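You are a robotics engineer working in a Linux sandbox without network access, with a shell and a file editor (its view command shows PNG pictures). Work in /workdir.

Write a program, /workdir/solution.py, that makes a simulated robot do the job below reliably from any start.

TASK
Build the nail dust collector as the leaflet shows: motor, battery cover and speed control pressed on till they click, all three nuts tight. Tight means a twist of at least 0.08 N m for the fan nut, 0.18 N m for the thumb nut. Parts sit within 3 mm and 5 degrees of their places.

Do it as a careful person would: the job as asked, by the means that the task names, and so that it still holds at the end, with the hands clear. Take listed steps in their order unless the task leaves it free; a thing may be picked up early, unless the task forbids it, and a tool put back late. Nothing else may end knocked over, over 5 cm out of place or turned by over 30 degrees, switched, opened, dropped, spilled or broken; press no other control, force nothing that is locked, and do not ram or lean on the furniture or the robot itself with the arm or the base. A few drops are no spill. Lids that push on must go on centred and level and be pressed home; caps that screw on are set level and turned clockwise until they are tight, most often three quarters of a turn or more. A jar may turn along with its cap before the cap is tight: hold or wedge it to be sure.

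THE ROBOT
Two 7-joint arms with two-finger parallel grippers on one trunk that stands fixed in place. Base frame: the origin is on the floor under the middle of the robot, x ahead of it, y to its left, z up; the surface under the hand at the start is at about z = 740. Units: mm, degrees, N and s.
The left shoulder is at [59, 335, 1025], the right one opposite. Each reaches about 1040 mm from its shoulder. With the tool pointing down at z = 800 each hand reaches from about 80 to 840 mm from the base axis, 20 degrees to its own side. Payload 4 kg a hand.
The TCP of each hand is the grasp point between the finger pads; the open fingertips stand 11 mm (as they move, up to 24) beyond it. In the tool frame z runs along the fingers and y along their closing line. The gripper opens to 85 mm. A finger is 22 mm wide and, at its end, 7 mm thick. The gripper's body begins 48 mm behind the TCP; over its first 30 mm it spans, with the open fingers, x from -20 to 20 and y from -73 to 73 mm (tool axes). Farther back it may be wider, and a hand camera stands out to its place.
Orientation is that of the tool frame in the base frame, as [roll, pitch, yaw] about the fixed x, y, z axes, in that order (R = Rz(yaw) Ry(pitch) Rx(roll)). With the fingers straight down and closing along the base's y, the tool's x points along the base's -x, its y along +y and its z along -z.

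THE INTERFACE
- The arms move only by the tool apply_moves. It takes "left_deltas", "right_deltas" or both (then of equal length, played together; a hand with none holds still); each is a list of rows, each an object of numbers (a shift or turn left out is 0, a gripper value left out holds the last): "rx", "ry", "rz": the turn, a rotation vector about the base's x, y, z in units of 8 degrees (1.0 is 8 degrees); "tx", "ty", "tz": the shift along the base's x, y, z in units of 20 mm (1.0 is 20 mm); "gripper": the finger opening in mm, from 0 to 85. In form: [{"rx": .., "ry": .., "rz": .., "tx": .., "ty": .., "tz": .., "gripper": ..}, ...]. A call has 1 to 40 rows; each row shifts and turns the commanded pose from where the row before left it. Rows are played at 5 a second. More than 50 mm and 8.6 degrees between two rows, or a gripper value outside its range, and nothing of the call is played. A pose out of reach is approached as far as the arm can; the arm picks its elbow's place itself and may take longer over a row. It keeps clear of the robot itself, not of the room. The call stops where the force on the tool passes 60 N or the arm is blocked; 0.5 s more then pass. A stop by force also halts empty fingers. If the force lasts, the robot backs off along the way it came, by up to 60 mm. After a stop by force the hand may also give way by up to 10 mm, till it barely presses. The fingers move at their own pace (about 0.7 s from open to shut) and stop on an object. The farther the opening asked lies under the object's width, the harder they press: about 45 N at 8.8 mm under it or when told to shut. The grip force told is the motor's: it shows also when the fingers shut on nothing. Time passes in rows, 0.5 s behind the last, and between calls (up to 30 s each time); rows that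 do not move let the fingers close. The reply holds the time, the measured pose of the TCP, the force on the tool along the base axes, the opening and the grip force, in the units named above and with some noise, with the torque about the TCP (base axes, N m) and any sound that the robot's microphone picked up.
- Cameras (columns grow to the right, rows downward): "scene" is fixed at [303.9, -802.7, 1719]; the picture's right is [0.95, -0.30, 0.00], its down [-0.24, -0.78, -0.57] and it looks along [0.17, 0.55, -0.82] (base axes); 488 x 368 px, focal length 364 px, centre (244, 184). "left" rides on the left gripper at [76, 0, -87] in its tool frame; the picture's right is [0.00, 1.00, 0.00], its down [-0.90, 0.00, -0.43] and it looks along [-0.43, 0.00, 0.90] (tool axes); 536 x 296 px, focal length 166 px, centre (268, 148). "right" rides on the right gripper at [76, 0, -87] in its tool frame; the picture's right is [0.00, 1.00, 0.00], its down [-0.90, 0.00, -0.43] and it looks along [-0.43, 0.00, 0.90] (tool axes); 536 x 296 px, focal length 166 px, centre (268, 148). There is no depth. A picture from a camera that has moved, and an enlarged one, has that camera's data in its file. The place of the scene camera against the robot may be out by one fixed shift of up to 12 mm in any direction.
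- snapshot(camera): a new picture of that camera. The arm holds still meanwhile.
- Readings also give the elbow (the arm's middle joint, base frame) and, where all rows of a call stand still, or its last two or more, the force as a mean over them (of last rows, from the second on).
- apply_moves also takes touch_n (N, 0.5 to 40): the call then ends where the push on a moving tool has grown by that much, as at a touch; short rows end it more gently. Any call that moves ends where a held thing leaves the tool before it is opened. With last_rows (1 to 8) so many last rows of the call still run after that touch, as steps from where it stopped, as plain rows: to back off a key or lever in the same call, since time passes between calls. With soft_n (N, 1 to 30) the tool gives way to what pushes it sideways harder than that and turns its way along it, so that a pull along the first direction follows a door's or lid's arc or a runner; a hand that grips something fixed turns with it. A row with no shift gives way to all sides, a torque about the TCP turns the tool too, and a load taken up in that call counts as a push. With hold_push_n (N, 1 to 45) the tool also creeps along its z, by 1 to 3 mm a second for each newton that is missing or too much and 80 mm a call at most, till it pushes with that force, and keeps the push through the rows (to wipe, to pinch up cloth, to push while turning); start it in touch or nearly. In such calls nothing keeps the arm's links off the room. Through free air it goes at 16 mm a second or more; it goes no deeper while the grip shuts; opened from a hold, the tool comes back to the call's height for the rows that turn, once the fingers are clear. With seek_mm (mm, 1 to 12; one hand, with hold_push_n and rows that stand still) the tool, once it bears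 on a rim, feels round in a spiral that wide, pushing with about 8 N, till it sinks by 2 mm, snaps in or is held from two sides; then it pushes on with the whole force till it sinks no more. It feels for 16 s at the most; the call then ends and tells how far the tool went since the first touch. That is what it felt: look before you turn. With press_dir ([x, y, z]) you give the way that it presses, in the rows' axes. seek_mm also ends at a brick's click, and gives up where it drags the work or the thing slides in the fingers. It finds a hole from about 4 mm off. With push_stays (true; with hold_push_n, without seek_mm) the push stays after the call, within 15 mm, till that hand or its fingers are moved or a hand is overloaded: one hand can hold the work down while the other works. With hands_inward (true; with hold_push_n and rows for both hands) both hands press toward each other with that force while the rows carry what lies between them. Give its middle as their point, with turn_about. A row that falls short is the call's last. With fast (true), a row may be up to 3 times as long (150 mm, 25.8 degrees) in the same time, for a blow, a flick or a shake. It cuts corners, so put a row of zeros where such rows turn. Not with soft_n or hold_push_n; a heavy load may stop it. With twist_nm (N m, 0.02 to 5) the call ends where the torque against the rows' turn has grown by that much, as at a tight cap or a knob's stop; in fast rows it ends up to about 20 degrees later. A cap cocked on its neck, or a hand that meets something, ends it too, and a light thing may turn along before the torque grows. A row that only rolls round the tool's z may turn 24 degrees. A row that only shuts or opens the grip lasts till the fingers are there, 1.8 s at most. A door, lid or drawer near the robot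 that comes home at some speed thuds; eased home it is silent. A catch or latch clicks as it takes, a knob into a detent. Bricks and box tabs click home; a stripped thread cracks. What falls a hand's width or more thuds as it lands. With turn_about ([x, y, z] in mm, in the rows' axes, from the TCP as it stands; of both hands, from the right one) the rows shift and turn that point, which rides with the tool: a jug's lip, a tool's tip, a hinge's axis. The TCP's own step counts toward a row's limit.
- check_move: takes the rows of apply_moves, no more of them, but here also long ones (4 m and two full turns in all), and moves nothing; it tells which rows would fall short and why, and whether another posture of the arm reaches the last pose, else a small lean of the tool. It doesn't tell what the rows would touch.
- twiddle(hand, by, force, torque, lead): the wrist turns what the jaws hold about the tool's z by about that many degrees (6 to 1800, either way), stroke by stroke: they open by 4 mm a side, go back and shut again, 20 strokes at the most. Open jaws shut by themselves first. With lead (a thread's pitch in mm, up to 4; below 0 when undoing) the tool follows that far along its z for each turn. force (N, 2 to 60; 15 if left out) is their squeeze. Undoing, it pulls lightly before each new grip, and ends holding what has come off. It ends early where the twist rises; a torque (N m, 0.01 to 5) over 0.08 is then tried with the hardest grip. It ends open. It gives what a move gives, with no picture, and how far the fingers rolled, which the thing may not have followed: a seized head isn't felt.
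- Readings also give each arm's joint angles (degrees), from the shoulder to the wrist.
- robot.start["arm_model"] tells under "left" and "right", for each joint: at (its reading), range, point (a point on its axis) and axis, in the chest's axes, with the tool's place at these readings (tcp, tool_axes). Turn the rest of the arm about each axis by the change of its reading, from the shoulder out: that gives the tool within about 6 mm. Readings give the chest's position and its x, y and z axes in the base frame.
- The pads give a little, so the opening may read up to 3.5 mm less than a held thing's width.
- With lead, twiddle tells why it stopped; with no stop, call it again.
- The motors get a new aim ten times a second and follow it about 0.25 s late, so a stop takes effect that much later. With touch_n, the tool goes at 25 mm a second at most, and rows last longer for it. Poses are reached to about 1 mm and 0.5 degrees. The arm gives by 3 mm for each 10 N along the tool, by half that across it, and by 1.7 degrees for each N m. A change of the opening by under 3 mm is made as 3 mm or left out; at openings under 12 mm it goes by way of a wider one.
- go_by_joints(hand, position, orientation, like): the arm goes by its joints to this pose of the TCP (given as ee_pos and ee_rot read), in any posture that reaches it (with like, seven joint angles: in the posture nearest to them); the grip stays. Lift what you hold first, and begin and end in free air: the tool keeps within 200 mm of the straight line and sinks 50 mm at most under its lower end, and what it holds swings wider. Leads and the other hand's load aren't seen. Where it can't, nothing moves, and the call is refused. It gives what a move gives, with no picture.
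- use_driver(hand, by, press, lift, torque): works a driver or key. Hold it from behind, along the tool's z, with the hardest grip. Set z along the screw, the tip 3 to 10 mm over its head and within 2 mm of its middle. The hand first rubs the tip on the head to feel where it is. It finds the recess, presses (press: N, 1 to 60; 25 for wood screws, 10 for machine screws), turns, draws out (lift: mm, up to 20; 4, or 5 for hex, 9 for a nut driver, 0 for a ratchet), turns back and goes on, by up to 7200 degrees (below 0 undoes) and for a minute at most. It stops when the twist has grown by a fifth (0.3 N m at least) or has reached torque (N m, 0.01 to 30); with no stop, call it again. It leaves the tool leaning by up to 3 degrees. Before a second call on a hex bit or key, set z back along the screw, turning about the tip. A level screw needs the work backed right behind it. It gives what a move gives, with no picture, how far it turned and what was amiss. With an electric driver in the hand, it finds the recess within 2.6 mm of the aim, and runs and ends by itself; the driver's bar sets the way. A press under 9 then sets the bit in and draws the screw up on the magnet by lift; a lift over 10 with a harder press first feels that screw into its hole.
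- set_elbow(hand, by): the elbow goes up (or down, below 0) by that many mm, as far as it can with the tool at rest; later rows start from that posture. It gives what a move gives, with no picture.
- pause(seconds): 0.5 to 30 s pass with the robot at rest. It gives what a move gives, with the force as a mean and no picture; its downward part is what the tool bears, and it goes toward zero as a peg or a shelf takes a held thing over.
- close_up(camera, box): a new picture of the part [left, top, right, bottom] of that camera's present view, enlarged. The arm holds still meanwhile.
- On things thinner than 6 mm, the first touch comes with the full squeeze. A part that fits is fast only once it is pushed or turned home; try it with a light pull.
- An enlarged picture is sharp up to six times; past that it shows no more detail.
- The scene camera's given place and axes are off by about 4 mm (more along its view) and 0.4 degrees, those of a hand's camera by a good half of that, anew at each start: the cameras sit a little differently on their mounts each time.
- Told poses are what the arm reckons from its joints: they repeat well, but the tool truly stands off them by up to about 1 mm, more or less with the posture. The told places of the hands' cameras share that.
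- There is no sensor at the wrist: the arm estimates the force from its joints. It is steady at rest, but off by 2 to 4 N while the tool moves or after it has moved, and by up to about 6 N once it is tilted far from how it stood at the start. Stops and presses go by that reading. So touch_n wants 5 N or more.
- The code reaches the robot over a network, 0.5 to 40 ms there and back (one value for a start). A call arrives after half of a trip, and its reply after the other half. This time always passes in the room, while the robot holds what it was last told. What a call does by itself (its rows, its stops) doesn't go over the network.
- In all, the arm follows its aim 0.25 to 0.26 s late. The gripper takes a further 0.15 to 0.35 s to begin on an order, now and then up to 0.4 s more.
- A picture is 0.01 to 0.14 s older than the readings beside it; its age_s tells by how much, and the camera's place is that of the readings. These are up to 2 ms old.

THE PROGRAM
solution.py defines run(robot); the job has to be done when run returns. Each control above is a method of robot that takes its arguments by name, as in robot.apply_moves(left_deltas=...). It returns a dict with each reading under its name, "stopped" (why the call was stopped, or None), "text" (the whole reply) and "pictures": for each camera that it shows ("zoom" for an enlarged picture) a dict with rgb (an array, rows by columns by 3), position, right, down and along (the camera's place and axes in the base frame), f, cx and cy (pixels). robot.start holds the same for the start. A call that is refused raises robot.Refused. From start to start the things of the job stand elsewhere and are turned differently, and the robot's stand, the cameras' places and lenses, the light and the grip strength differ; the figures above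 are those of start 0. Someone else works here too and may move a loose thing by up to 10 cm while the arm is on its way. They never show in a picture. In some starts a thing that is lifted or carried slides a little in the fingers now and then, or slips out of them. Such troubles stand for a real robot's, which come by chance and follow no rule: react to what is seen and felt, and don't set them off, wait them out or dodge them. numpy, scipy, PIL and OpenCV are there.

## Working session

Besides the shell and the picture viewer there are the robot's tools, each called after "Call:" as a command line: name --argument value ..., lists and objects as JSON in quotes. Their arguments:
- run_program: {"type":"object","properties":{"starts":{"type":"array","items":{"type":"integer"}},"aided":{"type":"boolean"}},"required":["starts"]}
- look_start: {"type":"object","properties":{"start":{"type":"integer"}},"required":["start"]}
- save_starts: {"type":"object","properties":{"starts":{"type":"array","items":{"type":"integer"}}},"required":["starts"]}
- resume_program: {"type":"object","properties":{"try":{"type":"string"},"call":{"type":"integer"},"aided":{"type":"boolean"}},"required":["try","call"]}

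Start 0 reads:
clock: 0.0
left_ee_pos: [512.7, 181.2, 999.3]
left_ee_rot: [-179.9, 0.1, 180.0]
left_ft_force: [0.0, 0.0, 0.0]
left_wrist_torque: [0.0, 0.0, 0.0]
left_width: 85.3
left_finger_force: 0.0
left_joint angles: [-10.1, 32.4, -47.2, 82.0, 23.9, 75.8, 141.6]
left_elbow: [277.1, 376.1, 1383.0]
right_ee_pos: [411.0, -206.2, 1083.0]
right_ee_rot: [180.0, 0.0, -180.0]
right_ft_force: [0.0, 0.0, 0.0]
right_wrist_torque: [0.0, 0.0, 0.0]
right_width: 85.3
right_finger_force: 0.0
right_joint angles: [-28.3, 17.4, -63.5, 89.1, 15.7, 83.2, 144.0]
right_elbow: [161.8, -395.0, 1428.0]
chest position: [-0.1, 0.1, 1024.7]
chest axes: [[1.0, 0.0, 0.0], [0.0, 1.0, 0.0], [0.0, 0.0, 1.0]]
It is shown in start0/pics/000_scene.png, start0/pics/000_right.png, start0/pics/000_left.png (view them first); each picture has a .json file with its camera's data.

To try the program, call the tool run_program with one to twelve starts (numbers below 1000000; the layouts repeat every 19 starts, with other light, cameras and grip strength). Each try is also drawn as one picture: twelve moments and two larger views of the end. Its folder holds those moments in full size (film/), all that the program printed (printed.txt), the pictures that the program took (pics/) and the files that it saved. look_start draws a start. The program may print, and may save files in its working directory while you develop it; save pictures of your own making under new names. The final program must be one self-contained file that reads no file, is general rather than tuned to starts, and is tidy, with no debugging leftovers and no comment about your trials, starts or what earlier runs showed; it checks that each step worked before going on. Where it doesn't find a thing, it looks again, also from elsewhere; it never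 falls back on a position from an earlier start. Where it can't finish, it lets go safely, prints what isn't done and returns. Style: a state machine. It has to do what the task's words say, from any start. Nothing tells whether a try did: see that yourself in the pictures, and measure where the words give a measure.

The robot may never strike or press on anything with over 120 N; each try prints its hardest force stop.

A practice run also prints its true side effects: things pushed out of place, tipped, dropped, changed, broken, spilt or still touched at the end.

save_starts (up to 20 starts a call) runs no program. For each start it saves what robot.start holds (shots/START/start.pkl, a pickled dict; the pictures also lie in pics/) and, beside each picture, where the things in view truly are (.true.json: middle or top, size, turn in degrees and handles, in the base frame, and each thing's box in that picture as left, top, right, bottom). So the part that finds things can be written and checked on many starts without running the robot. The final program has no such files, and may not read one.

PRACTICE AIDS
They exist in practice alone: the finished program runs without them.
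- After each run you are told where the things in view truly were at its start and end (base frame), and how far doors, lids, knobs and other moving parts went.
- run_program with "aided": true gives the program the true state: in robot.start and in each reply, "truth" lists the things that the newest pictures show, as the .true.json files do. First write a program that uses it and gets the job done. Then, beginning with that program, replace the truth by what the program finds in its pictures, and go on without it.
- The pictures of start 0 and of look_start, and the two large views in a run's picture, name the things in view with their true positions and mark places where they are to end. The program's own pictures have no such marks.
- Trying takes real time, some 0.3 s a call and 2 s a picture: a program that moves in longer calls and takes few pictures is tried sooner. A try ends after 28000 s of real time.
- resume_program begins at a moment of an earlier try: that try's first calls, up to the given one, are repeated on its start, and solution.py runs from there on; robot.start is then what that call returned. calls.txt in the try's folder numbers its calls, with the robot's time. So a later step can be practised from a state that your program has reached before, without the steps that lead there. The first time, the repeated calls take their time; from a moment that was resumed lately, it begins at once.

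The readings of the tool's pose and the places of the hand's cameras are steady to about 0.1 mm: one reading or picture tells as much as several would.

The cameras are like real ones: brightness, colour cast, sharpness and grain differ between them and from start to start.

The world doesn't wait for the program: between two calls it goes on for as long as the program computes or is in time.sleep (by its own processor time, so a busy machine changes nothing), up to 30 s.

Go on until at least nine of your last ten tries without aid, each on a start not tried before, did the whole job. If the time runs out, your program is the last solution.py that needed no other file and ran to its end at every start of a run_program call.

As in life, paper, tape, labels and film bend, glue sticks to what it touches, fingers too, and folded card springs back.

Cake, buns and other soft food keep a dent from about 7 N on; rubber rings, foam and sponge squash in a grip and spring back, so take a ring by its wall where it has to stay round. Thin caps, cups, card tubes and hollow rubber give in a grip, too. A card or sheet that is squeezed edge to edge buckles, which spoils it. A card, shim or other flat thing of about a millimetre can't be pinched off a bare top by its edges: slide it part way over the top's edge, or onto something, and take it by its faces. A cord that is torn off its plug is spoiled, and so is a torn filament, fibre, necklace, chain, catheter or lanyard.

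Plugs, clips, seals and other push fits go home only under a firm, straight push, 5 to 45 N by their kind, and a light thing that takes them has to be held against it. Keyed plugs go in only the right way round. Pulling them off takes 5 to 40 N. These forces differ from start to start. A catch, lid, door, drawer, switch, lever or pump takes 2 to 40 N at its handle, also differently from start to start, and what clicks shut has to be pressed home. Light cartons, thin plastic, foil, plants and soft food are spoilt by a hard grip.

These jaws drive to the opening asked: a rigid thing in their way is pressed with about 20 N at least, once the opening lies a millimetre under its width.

```bash
cd /workdir; ls -laR . | head -50; for f in start0/pics/*.json; do echo $f; cat $f; echo; done; nproc; free -g; python3 -c "import cv2, scipy, numpy, sys; print(cv2.__version__, scipy.__version__, numpy.__version__, sys.version)"
```

```text
.:
total 16
drwxr-xr-x  4 agent agent 4096 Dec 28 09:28 .
drwxr-xr-x 22 root  root  4096 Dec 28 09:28 ..
drwxr-xr-x  2 agent agent 4096 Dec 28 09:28 pics
drwxr-xr-x  3 agent agent 4096 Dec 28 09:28 start0

./pics:
total 8
drwxr-xr-x 2 agent agent 4096 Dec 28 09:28 .
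drwxr-xr-x 4 agent agent 4096 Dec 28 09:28 ..

./start0:
total 12
drwxr-xr-x 3 agent agent 4096 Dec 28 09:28 .
drwxr-xr-x 4 agent agent 4096 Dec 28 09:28 ..
drwxr-xr-x 2 agent agent 4096 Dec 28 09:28 pics

./start0/pics:
total 764
drwxr-xr-x 2 agent agent   4096 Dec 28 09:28 .
drwxr-xr-x 3 agent agent   4096 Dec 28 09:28 ..
-rw-r--r-- 1 agent agent    195 Jan  1  1970 000_left.json
-rw-r--r-- 1 agent agent 246442 Jan  1  1970 000_left.png
-rw-r--r-- 1 agent agent    193 Jan  1  1970 000_right.json
-rw-r--r-- 1 agent agent 230490 Jan  1  1970 000_right.png
-rw-r--r-- 1 agent agent    196 Jan  1  1970 000_scene.json
-rw-r--r-- 1 agent agent 277987 Jan  1  1970 000_scene.png
start0/pics/000_left.json
{"position": [438.2, 181.7, 1086.7], "right": [-0.0001, 1.0, -0.0019], "down": [0.9024, 0.0009, 0.4308], "along": [0.4308, -0.0016, -0.9024], "f": 166.3, "cx": 268.0, "cy": 148.0, "age_s": 0.034}
start0/pics/000_right.json
{"position": [336.4, -206.3, 1169.6], "right": [0.0008, 1.0, -0.0016], "down": [0.9028, -0.0, 0.4299], "along": [0.4299, -0.0019, -0.9028], "f": 166.3, "cx": 268.0, "cy": 148.0, "age_s": 0.036}
start0/pics/000_scene.json
{"position": [303.9, -802.7, 1719.0], "right": [0.9545, -0.2983, 0.0], "down": [-0.2441, -0.781, -0.5749], "along": [0.1715, 0.5487, -0.8182], "f": 364.2, "cx": 244.0, "cy": 184.0, "age_s": 0.053}
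2
               total        used        free      shared  buff/cache   available
Mem:               3           0           3           0           0           3
Swap:              0           0           0
4.12.0 1.16.1 2.3.5 3.13.15 (main, Aug  5 2026, 12:25:43) [GCC 15.3.0]
```

View /workdir/start0/pics/000_scene.png

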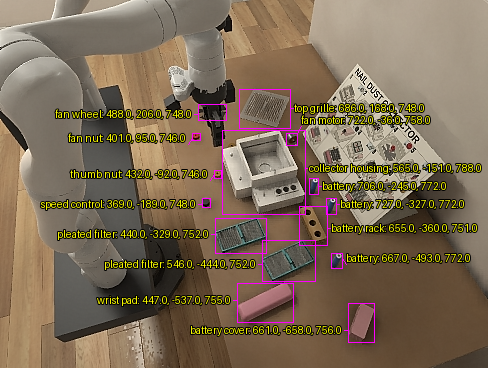

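View /workdir/start0/pics/000_right.png

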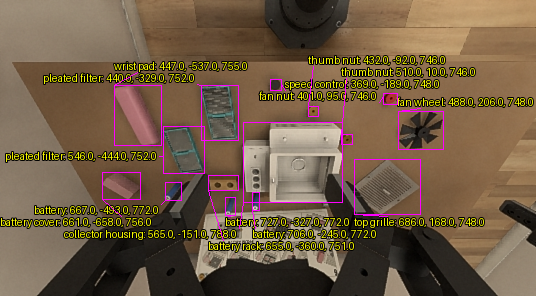

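View /workdir/start0/pics/000_left.png

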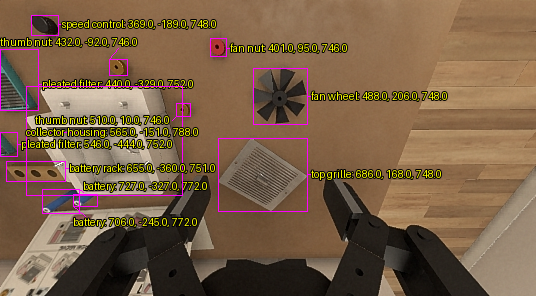

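```bash
cd /workdir; cat > solution.py <<'EOF'
import numpy as np, pickle
from PIL import Image
def run(robot):
    s = robot.start
    for k,v in s.items():
        if k not in ('pictures',): print(k, v)
    print(dir(robot))
    for i,box in enumerate([[300,50,488,240],[320,60,400,140],[360,100,440,180],[300,110,380,190],[340,150,420,230],[380,140,460,220],[215,125,315,220],[180,80,260,160],[210,200,330,290],[290,165,360,280],[230,270,380,350]]):
        r = robot.close_up(camera='scene', box=box)
        print(r['text'])
EOF
```

```text
(no output)
```

Call:
run_program --starts '[0]' --aided true

```text
start 0: the program ran to its end; ended at 0 s after 11 calls; force stops 0; side effects: none; picture: runs/001_start0/film.png
truly, at the start (base frame, mm): fan wheel middle [488.0, 206.0, 748.0], turned -99.0 degrees; battery middle [667.0, -493.0, 772.0], turned -144.0 degrees; battery middle [727.0, -327.0, 772.0], turned 129.0 degrees; battery middle [706.0, -245.0, 772.0], turned -23.0 degrees; pleated filter middle [440.0, -329.0, 752.0], turned -86.0 degrees; pleated filter middle [546.0, -444.0, 752.0], turned -82.0 degrees; top grille middle [686.0, 168.0, 748.0], turned -127.0 degrees; wrist pad middle [447.0, -537.0, 755.0], turned -171.0 degrees; fan motor middle [722.0, -36.0, 758.0], turned -83.0 degrees; fan nut middle [401.0, 95.0, 746.0], turned 82.0 degrees; battery cover middle [661.0, -658.0, 756.0], turned 134.0 degrees; speed control middle [369.0, -189.0, 748.0], turned -146.0 degrees; thumb nut middle [510.0, 10.0, 746.0], turned 77.0 degrees; thumb nut middle [432.0, -92.0, 746.0], turned 42.0 degrees; collector housing middle [565.0, -151.0, 788.0], turned -90.0 degrees; battery rack middle [655.0, -360.0, 751.0], turned -90.0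 degrees
truly, at the end (base frame, mm): fan wheel middle [488.0, 206.0, 748.0], turned -99.0 degrees; battery middle [667.0, -493.0, 772.0], turned -144.0 degrees; battery middle [727.0, -327.0, 772.0], turned 129.0 degrees; battery middle [706.0, -245.0, 772.0], turned -23.0 degrees; pleated filter middle [440.0, -329.0, 752.0], turned -86.0 degrees; pleated filter middle [546.0, -444.0, 752.0], turned -82.0 degrees; top grille middle [686.0, 168.0, 748.0], turned -127.0 degrees; wrist pad middle [447.0, -537.0, 755.0], turned -171.0 degrees; fan motor middle [722.0, -36.0, 758.0], turned -83.0 degrees; fan nut middle [401.0, 95.0, 746.0], turned 82.0 degrees; battery cover middle [661.0, -658.0, 756.0], turned 134.0 degrees; speed control middle [369.0, -189.0, 748.0], turned -146.0 degrees; thumb nut middle [510.0, 10.0, 746.0], turned 77.0 degrees; thumb nut middle [432.0, -92.0, 746.0], turned 42.0 degrees; collector housing middle [565.0, -151.0, 788.0], turned -90.0 degrees; battery rack middle [655.0, -360.0, 751.0], turned -90.0 degrees
.0], 'yaw': -90.0, 'tilt': 0, 'foot_top_z': [740.0, 762.0]}]
arm_model {'left': {'at': [-10.13, 32.37, -47.22, 82.04, 23.89, 75.83, 141.58], 'range': [[-175.0, 175.0], [-126.0, 126.0], [-175.0, 175.0], [2.0, 145.0], [-175.0, 175.0], [-117.0, 117.0], [-175.0, 175.0]], 'point': [[60.0, 330.0, -128.4], [59.1, 335.3, 0.0], [168.8, 361.4, 177.7], [276.5, 376.2, 357.9], [431.8, 245.7, 309.7], [512.3, 181.7, 284.0], [512.4, 181.4, 116.5]], 'axis': [[0.0, 0.0, -1.0], [-0.1759, 0.9844, 0.0], [0.527, 0.0942, 0.8446], [0.4908, 0.7777, -0.3929], [0.7601, -0.6025, -0.2432], [0.6212, 0.7837, 0.0], [0.0013, -0.0011, -1.0]], 'slides': [False, False, False, False, False, False, False], 'tcp': [512.5, 181.3, -25.5], 'tool_axes': [[-1.0, -0.0003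, -0.0013], [-0.0003, 1.0, -0.0011], [0.0013, -0.0011, -1.0]]}, 'right': {'at': [-28.31, 17.41, -63.46, 89.05, 15.66, 83.23, 144.0], 'range': [[-175.0, 175.0], [-126.0, 126.0], [-175.0, 175.0], [2.0, 145.0], [-175.0, 175.0], [-117.0, 117.0], [-175.0, 175.0]], 'point': [[60.0, -330.0, -128.4], [57.5, -334.7, 0.0], [109.9, -370.2, 200.7], [161.9, -395.0, 403.2], [326.0, -268.4, 380.3], [411.0, -206.5, 367.8], [410.9, -206.4, 200.4]], 'axis': [[0.0, 0.0, 1.0], [0.4742, 0.8804, 0.0], [-0.2635, 0.1419, -0.9542], [-0.5396, 0.7982, 0.2677], [-0.8039, -0.583, 0.1179], [-0.5871, 0.8095, -0.0004], [-0.0002, 0.0003, 1.0]], 'slides': [False, False, False, False, False, False, False], 'tcp': [411.0, -206.4, 58.3], 'tool_axes': [[-1.0, 0.0008, -0.0002], [0.0008, 1.0, -0.0003], [0.0002, -0.0003, -1.0]]}}
['Refused', '__class__', '__delattr__', '__dict__', '__dir__', '__doc__', '__eq__', '__firstlineno__', '__format__', '__ge__', '__getattr__', '__getattribute__', '__getstate__', '__gt__', '__hash__', '__init__', '__init_subclass__', '__le__', '__lt__', '__module__', '__ne__', '__new__', '__reduce__', '__reduce_ex__', '__repr__', '__setattr__', '__sizeof__', '__static_attributes__', '__str__', '__subclasshook__', '__weakref__', '_answer', '_n', 'start']
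1.94 times; it has an f, cx and cy of its own
4.60 times; it has an f, cx and cy of its own
4.60 times; it has an f, cx and cy of its own
4.60 times; it has an f, cx and cy of its own
4.60 times; it has an f, cx and cy of its own
4.60 times; it has an f, cx and cy of its own
3.87 times; it has an f, cx and cy of its own
4.60 times; it has an f, cx and cy of its own
4.07 times; it has an f, cx and cy of its own
3.20 times; it has an f, cx and cy of its own
3.25 times; it has an f, cx and cy of its own
```

Call:
save_starts --starts '[0,1,2,3,4,5,6,7,8,9,10,11,12,13,14,15,16,17,18]'

```text
shots/0: start.pkl, pics/000_scene.true.json, pics/000_right.true.json, pics/000_left.true.json
shots/1: start.pkl, pics/000_scene.true.json, pics/000_right.true.json, pics/000_left.true.json
shots/2: start.pkl, pics/000_scene.true.json, pics/000_right.true.json, pics/000_left.true.json
shots/3: start.pkl, pics/000_scene.true.json, pics/000_right.true.json, pics/000_left.true.json
shots/4: start.pkl, pics/000_scene.true.json, pics/000_right.true.json, pics/000_left.true.json
shots/5: start.pkl, pics/000_scene.true.json, pics/000_right.true.json, pics/000_left.true.json
shots/6: start.pkl, pics/000_scene.true.json, pics/000_right.true.json, pics/000_left.true.json
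shots/7: start.pkl, pics/000_scene.true.json, pics/000_right.true.json, pics/000_left.true.json
shots/8: start.pkl, pics/000_scene.true.json, pics/000_right.true.json, pics/000_left.true.json
shots/9: start.pkl, pics/000_scene.true.json, pics/000_right.true.json, pics/000_left.true.json
shots/10: start.pkl, pics/000_scene.true.json, pics/000_right.true.json, pics/000_left.true.json
shots/11: start.pkl, pics/000_scene.true.json, pics/000_right.true.json, pics/000_left.true.json
shots/12: start.pkl, pics/000_scene.true.json, pics/000_right.true.json, pics/000_left.true.json
shots/13: start.pkl, pics/000_scene.true.json, pics/000_right.true.json, pics/000_left.true.json
shots/14: start.pkl, pics/000_scene.true.json, pics/000_right.true.json, pics/000_left.true.json
shots/15: start.pkl, pics/000_scene.true.json, pics/000_right.true.json, pics/000_left.true.json
shots/16: start.pkl, pics/000_scene.true.json, pics/000_right.true.json, pics/000_left.true.json
shots/17: start.pkl, pics/000_scene.true.json, pics/000_right.true.json, pics/000_left.true.json
shots/18: start.pkl, pics/000_scene.true.json, pics/000_right.true.json, pics/000_left.true.json
```

```bash
cd /workdir; ls -R runs/001_start0 | head -80; cat runs/001_start0/printed.txt | head -c 9000; cat runs/001_start0/calls.txt; ls shots/0 shots/0/pics; cat shots/0/pics/000_scene.true.json
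```

```text
runs/001_start0:
calls.txt
film
film.png
pics
printed.txt
solution.py

runs/001_start0/film:
00_0s.png
01_0s.png
02_0s.png
03_0s.png
04_0s.png
05_0s.png
06_0s.png
07_0s.png
08_0s.png
09_0s.png
10_0s.png
11_0s.png

runs/001_start0/pics:
000_left.json
000_left.png
000_right.json
000_right.png
000_scene.json
000_scene.png
001_zoom.json
001_zoom.png
002_zoom.json
002_zoom.png
003_zoom.json
003_zoom.png
004_zoom.json
004_zoom.png
005_zoom.json
005_zoom.png
006_zoom.json
006_zoom.png
007_zoom.json
007_zoom.png
008_zoom.json
008_zoom.png
009_zoom.json
009_zoom.png
010_zoom.json
010_zoom.png
011_zoom.json
011_zoom.png
stopped None
text clock: 0.0
left_ee_pos: [512.7, 181.2, 999.3]
left_ee_rot: [-179.9, 0.1, 180.0]
left_ft_force: [0.0, 0.0, 0.0]
left_wrist_torque: [0.0, 0.0, 0.0]
left_width: 85.3
left_finger_force: 0.0
left_joint angles: [-10.1, 32.4, -47.2, 82.0, 23.9, 75.8, 141.6]
left_elbow: [277.1, 376.1, 1383.0]
right_ee_pos: [411.0, -206.2, 1083.0]
right_ee_rot: [180.0, 0.0, -180.0]
right_ft_force: [0.0, 0.0, 0.0]
right_wrist_torque: [0.0, 0.0, 0.0]
right_width: 85.3
right_finger_force: 0.0
right_joint angles: [-28.3, 17.4, -63.5, 89.1, 15.7, 83.2, 144.0]
right_elbow: [161.8, -395.0, 1428.0]
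chest position: [-0.1, 0.1, 1024.7]
chest axes: [[1.0, 0.0, 0.0], [0.0, 1.0, 0.0], [0.0, 0.0, 1.0]]
clock 0.0
left_ee_pos [512.7, 181.2, 999.3]
left_ee_rot [-179.9, 0.1, 180.0]
left_ft_force [0.0, 0.0, 0.0]
left_wrist_torque [0.0, 0.0, 0.0]
left_width 85.3
left_finger_force 0.0
left_joint angles [-10.1, 32.4, -47.2, 82.0, 23.9, 75.8, 141.6]
left_elbow [277.1, 376.1, 1383.0]
right_ee_pos [411.0, -206.2, 1083.0]
right_ee_rot [180.0, 0.0, -180.0]
right_ft_force [0.0, 0.0, 0.0]
right_wrist_torque [0.0, 0.0, 0.0]
right_width 85.3
right_finger_force 0.0
right_joint angles [-28.3, 17.4, -63.5, 89.1, 15.7, 83.2, 144.0]
right_elbow [161.8, -395.0, 1428.0]
chest position [-0.1, 0.1, 1024.7]
chest axes [[1.0, 0.0, 0.0], [0.0, 1.0, 0.0], [0.0, 0.0, 1.0]]
truth [{'name': 'fan wheel', 'centre': [488.0, 206.0, 748.0], 'size': [108.0, 109.0, 17.0], 'yaw': -99.0, 'tilt': 0, 'foot_top_z': [740.0, 757.0]}, {'name': 'battery', 'centre': [667.0, -493.0, 772.0], 'size': [18.0, 18.0, 65.0], 'yaw': -144.0, 'tilt': 0, 'foot_top_z': [740.0, 805.0]}, {'name': 'battery', 'centre': [727.0, -327.0, 772.0], 'size': [18.0, 18.0, 65.0], 'yaw': 129.0, 'tilt': 0, 'foot_top_z': [740.0, 805.0]}, {'name': 'battery', 'centre': [706.0, -245.0, 772.0], 'size': [18.0, 18.0, 65.0], 'yaw': -23.0, 'tilt': 0, 'foot_top_z': [740.0, 805.0]}, {'name': 'pleated filter', 'centre': [440.0, -329.0, 752.0], 'size': [68.0, 135.0, 25.0], 'yaw': -86.0, 'tilt': 0, 'foot_top_z': [740.0, 765.0]}, {'name': 'pleated filter', 'centre': [546.0, -444.0, 752.0], 'size': [68.0, 135.0, 25.0], 'yaw': -82.0, 'tilt': 0, 'foot_top_z': [740.0, 765.0]}, {'name': 'top grille', 'centre': [686.0, 168.0, 748.0], 'size': [172.0, 150.0, 16.0], 'yaw': -127.0, 'tilt': 0, 'foot_top_z': [740.0, 756.0]}, {'name': 'wrist pad', 'centre': [447.0, -537.0, 755.0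], 'size': [150.0, 44.0, 31.0], 'yaw': -171.0, 'tilt': 0, 'foot_top_z': [740.0, 771.0]}, {'name': 'fan motor', 'centre': [722.0, -36.0, 758.0], 'size': [36.0, 36.0, 44.0], 'yaw': -83.0, 'tilt': 90, 'foot_top_z': [740.0, 776.0]}, {'name': 'fan nut', 'centre': [401.0, 95.0, 746.0], 'size': [26.0, 26.0, 12.0], 'yaw': 82.0, 'tilt': 0, 'foot_top_z': [740.0, 751.0]}, {'name': 'battery cover', 'centre': [661.0, -658.0, 756.0], 'size': [34.0, 82.0, 33.0], 'yaw': 134.0, 'tilt': 0, 'foot_top_z': [740.0, 773.0]}, {'name': 'speed control', 'centre': [369.0, -189.0, 748.0], 'size': [25.0, 25.0, 16.0], 'yaw': -146.0, 'tilt': 0, 'foot_top_z': [740.0, 756.0]}, {'name': 'thumb nut', 'centre': [510.0, 10.0, 746.0], 'size': [26.0, 26.0, 12.0], 'yaw': 77.0, 'tilt': 0, 'foot_top_z': [740.0, 752.0]}, {'name': 'thumb nut', 'centre': [432.0, -92.0, 746.0], 'size': [26.0, 26.0, 12.0], 'yaw': 42.0, 'tilt': 0, 'foot_top_z': [740.0, 752.0]}, {'name': 'collector housing', 'centre': [565.0, -151.0, 788.0], 'size': [242.0, 200.0, 97.0], 'yaw': -90.0, 'tilt': 0, 'foot_top_z': [740.0, 837.0]}, {'name': 'battery rack', 'centre': [655.0, -360.0, 751.0], 'size': [116.0, 40.0, 22.0], 'yaw': -90.0, 'tilt': 0, 'foot_top_z': [740.0, 762.0]}]
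arm_model {'left': {'at': [-10.13, 32.37, -47.22, 82.04, 23.89, 75.83, 141.58], 'range': [[-175.0, 175.0], [-126.0, 126.0], [-175.0, 175.0], [2.0, 145.0], [-175.0, 175.0], [-117.0, 117.0], [-175.0, 175.0]], 'point': [[60.0, 330.0, -128.4], [59.1, 335.3, 0.0], [168.8, 361.4, 177.7], [276.5, 376.2, 357.9], [431.8, 245.7, 309.7], [512.3, 181.7, 284.0], [512.4, 181.4, 116.5]], 'axis': [[0.0, 0.0, -1.0], [-0.1759, 0.9844, 0.0], [0.527, 0.0942, 0.8446], [0.4908, 0.7777, -0.3929], [0.7601, -0.6025, -0.2432], [0.6212, 0.7837, 0.0], [0.0013, -0.0011, -1.0]], 'slides': [False, False, False, False, False, False, False], 'tcp': [512.5, 181.3, -25.5], 'tool_axes': [[-1.0, -0.0003, -0.0013], [-0.0003, 1.0, -0.0011], [0.0013, -0.0011, -1.0]]}, 'right': {'at': [-28.31, 17.41, -63.46, 89.05, 15.66, 83.23, 144.0], 'range': [[-175.0, 175.0], [-126.0, 126.0], [-175.0, 175.0], [2.0, 145.0], [-175.0, 175.0], [-117.0, 117.0], [-175.0, 175.0]], 'point': [[60.0, -330.0, -128.4], [57.5, -334.7, 0.0], [109.9, -370.2, 200.7], [161.9, -395.0, 403.2], [326.0, -268.4, 380.3], [411.0, -206.5, 367.8], [410.9, -206.4, 200.4]], 'axis': [[0.0, 0.0, 1.0], [0.4742, 0.8804, 0.0], [-0.2635, 0.1419, -0.9542], [-0.5396, 0.7982, 0.2677], [-0.8039, -0.583, 0.1179], [-0.5871, 0.8095, -0.0004], [-0.0002, 0.0003, 1.0]], 'slides': [False, False, False, False, False, False, False], 'tcp': [411.0, -206.4, 58.3], 'tool_axes': [[-1.0, 0.0008, -0.0002], [0.0008, 1.0, -0.0003], [0.0002, -0.0003, -1.0]]}}
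['Refused', '__class__', '__delattr__', '__dict__', '__dir__', '__doc__', '__eq__', '__firstlineno__', '__format__', '__ge__', '__getattr__', '__getattribute__', '__getstate__', '__gt__', '__hash__', '__init__', '__init_subclass__', '__le__', '__lt__', '__module__', '__ne__', '__new__', '__reduce__', '__reduce_ex__', '__repr__', '__setattr__', '__sizeof__', '__static_attributes__', '__str__', '__subclasshook__', '__weakref__', '_answer', '_n', 'start']
1.94 times; it has an f, cx and cy of its own
4.60 times; it has an f, cx and cy of its own
4.60 times; it has an f, cx and cy of its own
4.60 times; it has an f, cx and cy of its own
4.60 times; it has an f, cx and cy of its own
4.60 times; it has an f, cx and cy of its own
3.87 times; it has an f, cx and cy of its own
4.60 times; it has an f, cx and cy of its own
4.07 times; it has an f, cx and cy of its own
3.20 times; it has an f, cx and cy of its own
3.25 times; it has an f, cx and cy of its own
1 0.0 s close_up
2 0.1 s close_up
3 0.1 s close_up
4 0.1 s close_up
5 0.1 s close_up
6 0.1 s close_up
7 0.2 s close_up
8 0.2 s close_up
9 0.2 s close_up
10 0.2 s close_up
11 0.2 s close_up
shots/0:
pics
start.pkl

shots/0/pics:
000_left.json
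000_left.png
000_left.true.json
000_right.json
000_right.png
000_right.true.json
000_scene.json
000_scene.png
000_scene.true.json
{"time_s": 0.0, "things": [{"name": "fan wheel", "centre": [488.0, 206.0, 748.0], "size": [108.0, 109.0, 17.0], "yaw": -99.0, "tilt": 0, "foot_top_z": [740.0, 757.0], "box": [198, 104, 226, 120]}, {"name": "battery", "centre": [667.0, -493.0, 772.0], "size": [18.0, 18.0, 65.0], "yaw": -144.0, "tilt": 0, "foot_top_z": [740.0, 805.0], "box": [331, 253, 342, 268]}, {"name": "battery", "centre": [727.0, -327.0, 772.0], "size": [18.0, 18.0, 65.0], "yaw": 129.0, "tilt": 0, "foot_top_z": [740.0, 805.0], "box": [326, 198, 336, 214]}, {"name": "battery", "centre": [706.0, -245.0, 772.0], "size": [18.0, 18.0, 65.0], "yaw": -23.0, "tilt": 0, "foot_top_z": [740.0, 805.0], "box": [309, 178, 318, 194]}, {"name": "pleated filter", "centre": [440.0, -329.0, 752.0], "size": [68.0, 135.0, 25.0], "yaw": -86.0, "tilt": 0, "foot_top_z": [740.0, 765.0], "box": [215, 218, 266, 253]}, {"name": "pleated filter", "centre": [546.0, -444.0, 752.0], "size": [68.0, 135.0, 25.0], "yaw": -82.0, "tilt": 0, "foot_top_z": [740.0, 765.0], "box": [262, 240, 315, 281]}, {"name": "top grille", "centre": [686.0, 168.0, 748.0], "size": [172.0, 150.0, 16.0], "yaw": -127.0, "tilt": 0, "foot_top_z": [740.0, 756.0], "box": [239, 89, 290, 128]}, {"name": "wrist pad", "centre": [447.0, -537.0, 755.0], "size": [150.0, 44.0, 31.0], "yaw": -171.0, "tilt": 0, "foot_top_z": [740.0, 771.0], "box": [237, 283, 293, 322]}, {"name": "fan motor", "centre": [722.0, -36.0, 758.0], "size": [36.0, 36.0, 44.0], "yaw": -83.0, "tilt": 90, "foot_top_z": [740.0, 776.0], "box": [286, 133, 297, 145]}, {"name": "fan nut", "centre": [401.0, 95.0, 746.0], "size": [26.0, 26.0, 12.0], "yaw": 82.0, "tilt": 0, "foot_top_z":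 [740.0, 751.0], "box": [192, 133, 200, 140]}, {"name": "battery cover", "centre": [661.0, -658.0, 756.0], "size": [34.0, 82.0, 33.0], "yaw": 134.0, "tilt": 0, "foot_top_z": [740.0, 773.0], "box": [348, 303, 374, 342]}, {"name": "speed control", "centre": [369.0, -189.0, 748.0], "size": [25.0, 25.0, 16.0], "yaw": -146.0, "tilt": 0, "foot_top_z": [740.0, 756.0], "box": [202, 198, 210, 207]}, {"name": "thumb nut", "centre": [510.0, 10.0, 746.0], "size": [26.0, 26.0, 12.0], "yaw": 77.0, "tilt": 0, "foot_top_z": [740.0, 752.0]}, {"name": "thumb nut", "centre": [432.0, -92.0, 746.0], "size": [26.0, 26.0, 12.0], "yaw": 42.0, "tilt": 0, "foot_top_z": [740.0, 752.0], "box": [214, 170, 221, 178]}, {"name": "collector housing", "centre": [565.0, -151.0, 788.0], "size": [242.0, 200.0, 97.0], "yaw": -90.0, "tilt": 0, "foot_top_z": [740.0, 837.0], "box": [222, 130, 305, 214]}, {"name": "battery rack", "centre": [655.0, -360.0, 751.0], "size": [116.0, 40.0, 22.0], "yaw": -90.0, "tilt": 0, "foot_top_z": [740.0, 762.0], "box": [299, 206, 327, 245]}]}
```

View /workdir/runs/001_start0/film.png

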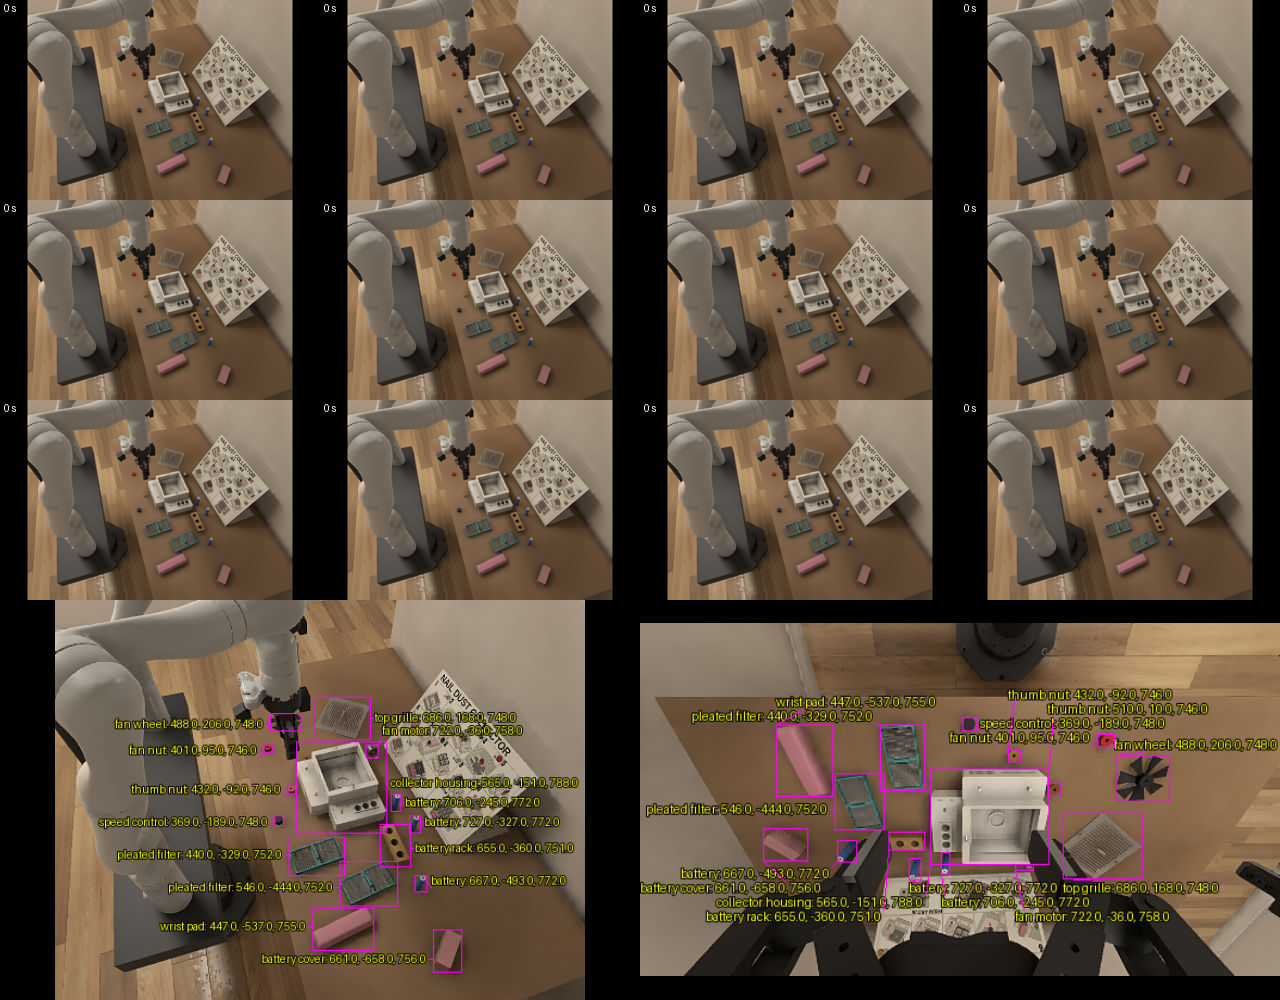

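```bash
cd /workdir; cat > mont.py <<'EOF'
import sys
from PIL import Image, ImageDraw
def mont(files, out, cols=3, scale=1.0, label=True):
    ims=[Image.open(f).convert('RGB') if isinstance(f,str) else Image.fromarray(f) for f in files]
    ims=[i.resize((int(i.width*scale),int(i.height*scale)),Image.LANCZOS) for i in ims]
    w=max(i.width for i in ims); h=max(i.height for i in ims)
    rows=(len(ims)+cols-1)//cols
    M=Image.new('RGB',(w*cols,h*rows))
    d=ImageDraw.Draw(M)
    for k,i in enumerate(ims):
        M.paste(i,((k%cols)*w,(k//cols)*h))
        if label and isinstance(files[k],str): d.text(((k%cols)*w+2,(k//cols)*h+2),'/'.join(files[k].split('/')[-3:]),fill=(255,255,0))
    M.save(out)
if __name__=='__main__':
    mont(sys.argv[4:],sys.argv[1],int(sys.argv[2]),float(sys.argv[3]))
EOF
mkdir -p v; python3 mont.py v/a.png 3 1.3 runs/001_start0/pics/00[1-6]_zoom.png;  python3 mont.py v/b.png 3 1.3 runs/001_start0/pics/00[7-9]_zoom.png runs/001_start0/pics/01*_zoom.png; python3 -c "
from PIL import Image
import glob
for f in sorted(glob.glob('runs/001_start0/pics/*.png')): print(f, Image.open(f).size)"; cat runs/001_start0/pics/002_zoom.json
```

```text
runs/001_start0/pics/000_left.png (536, 296)
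runs/001_start0/pics/000_right.png (536, 296)
runs/001_start0/pics/000_scene.png (488, 368)
runs/001_start0/pics/001_zoom.png (488, 368)
runs/001_start0/pics/002_zoom.png (488, 368)
runs/001_start0/pics/003_zoom.png (488, 368)
runs/001_start0/pics/004_zoom.png (488, 368)
runs/001_start0/pics/005_zoom.png (488, 368)
runs/001_start0/pics/006_zoom.png (488, 368)
runs/001_start0/pics/007_zoom.png (488, 368)
runs/001_start0/pics/008_zoom.png (488, 368)
runs/001_start0/pics/009_zoom.png (488, 368)
runs/001_start0/pics/010_zoom.png (488, 368)
runs/001_start0/pics/011_zoom.png (488, 368)
{"position": [303.9, -802.7, 1719.0], "right": [0.9545, -0.2983, 0.0], "down": [-0.2441, -0.781, -0.5749], "along": [0.1715, 0.5487, -0.8182], "f": 1675.3, "cx": -289.6, "cy": 570.4, "age_s": 0.046}
```

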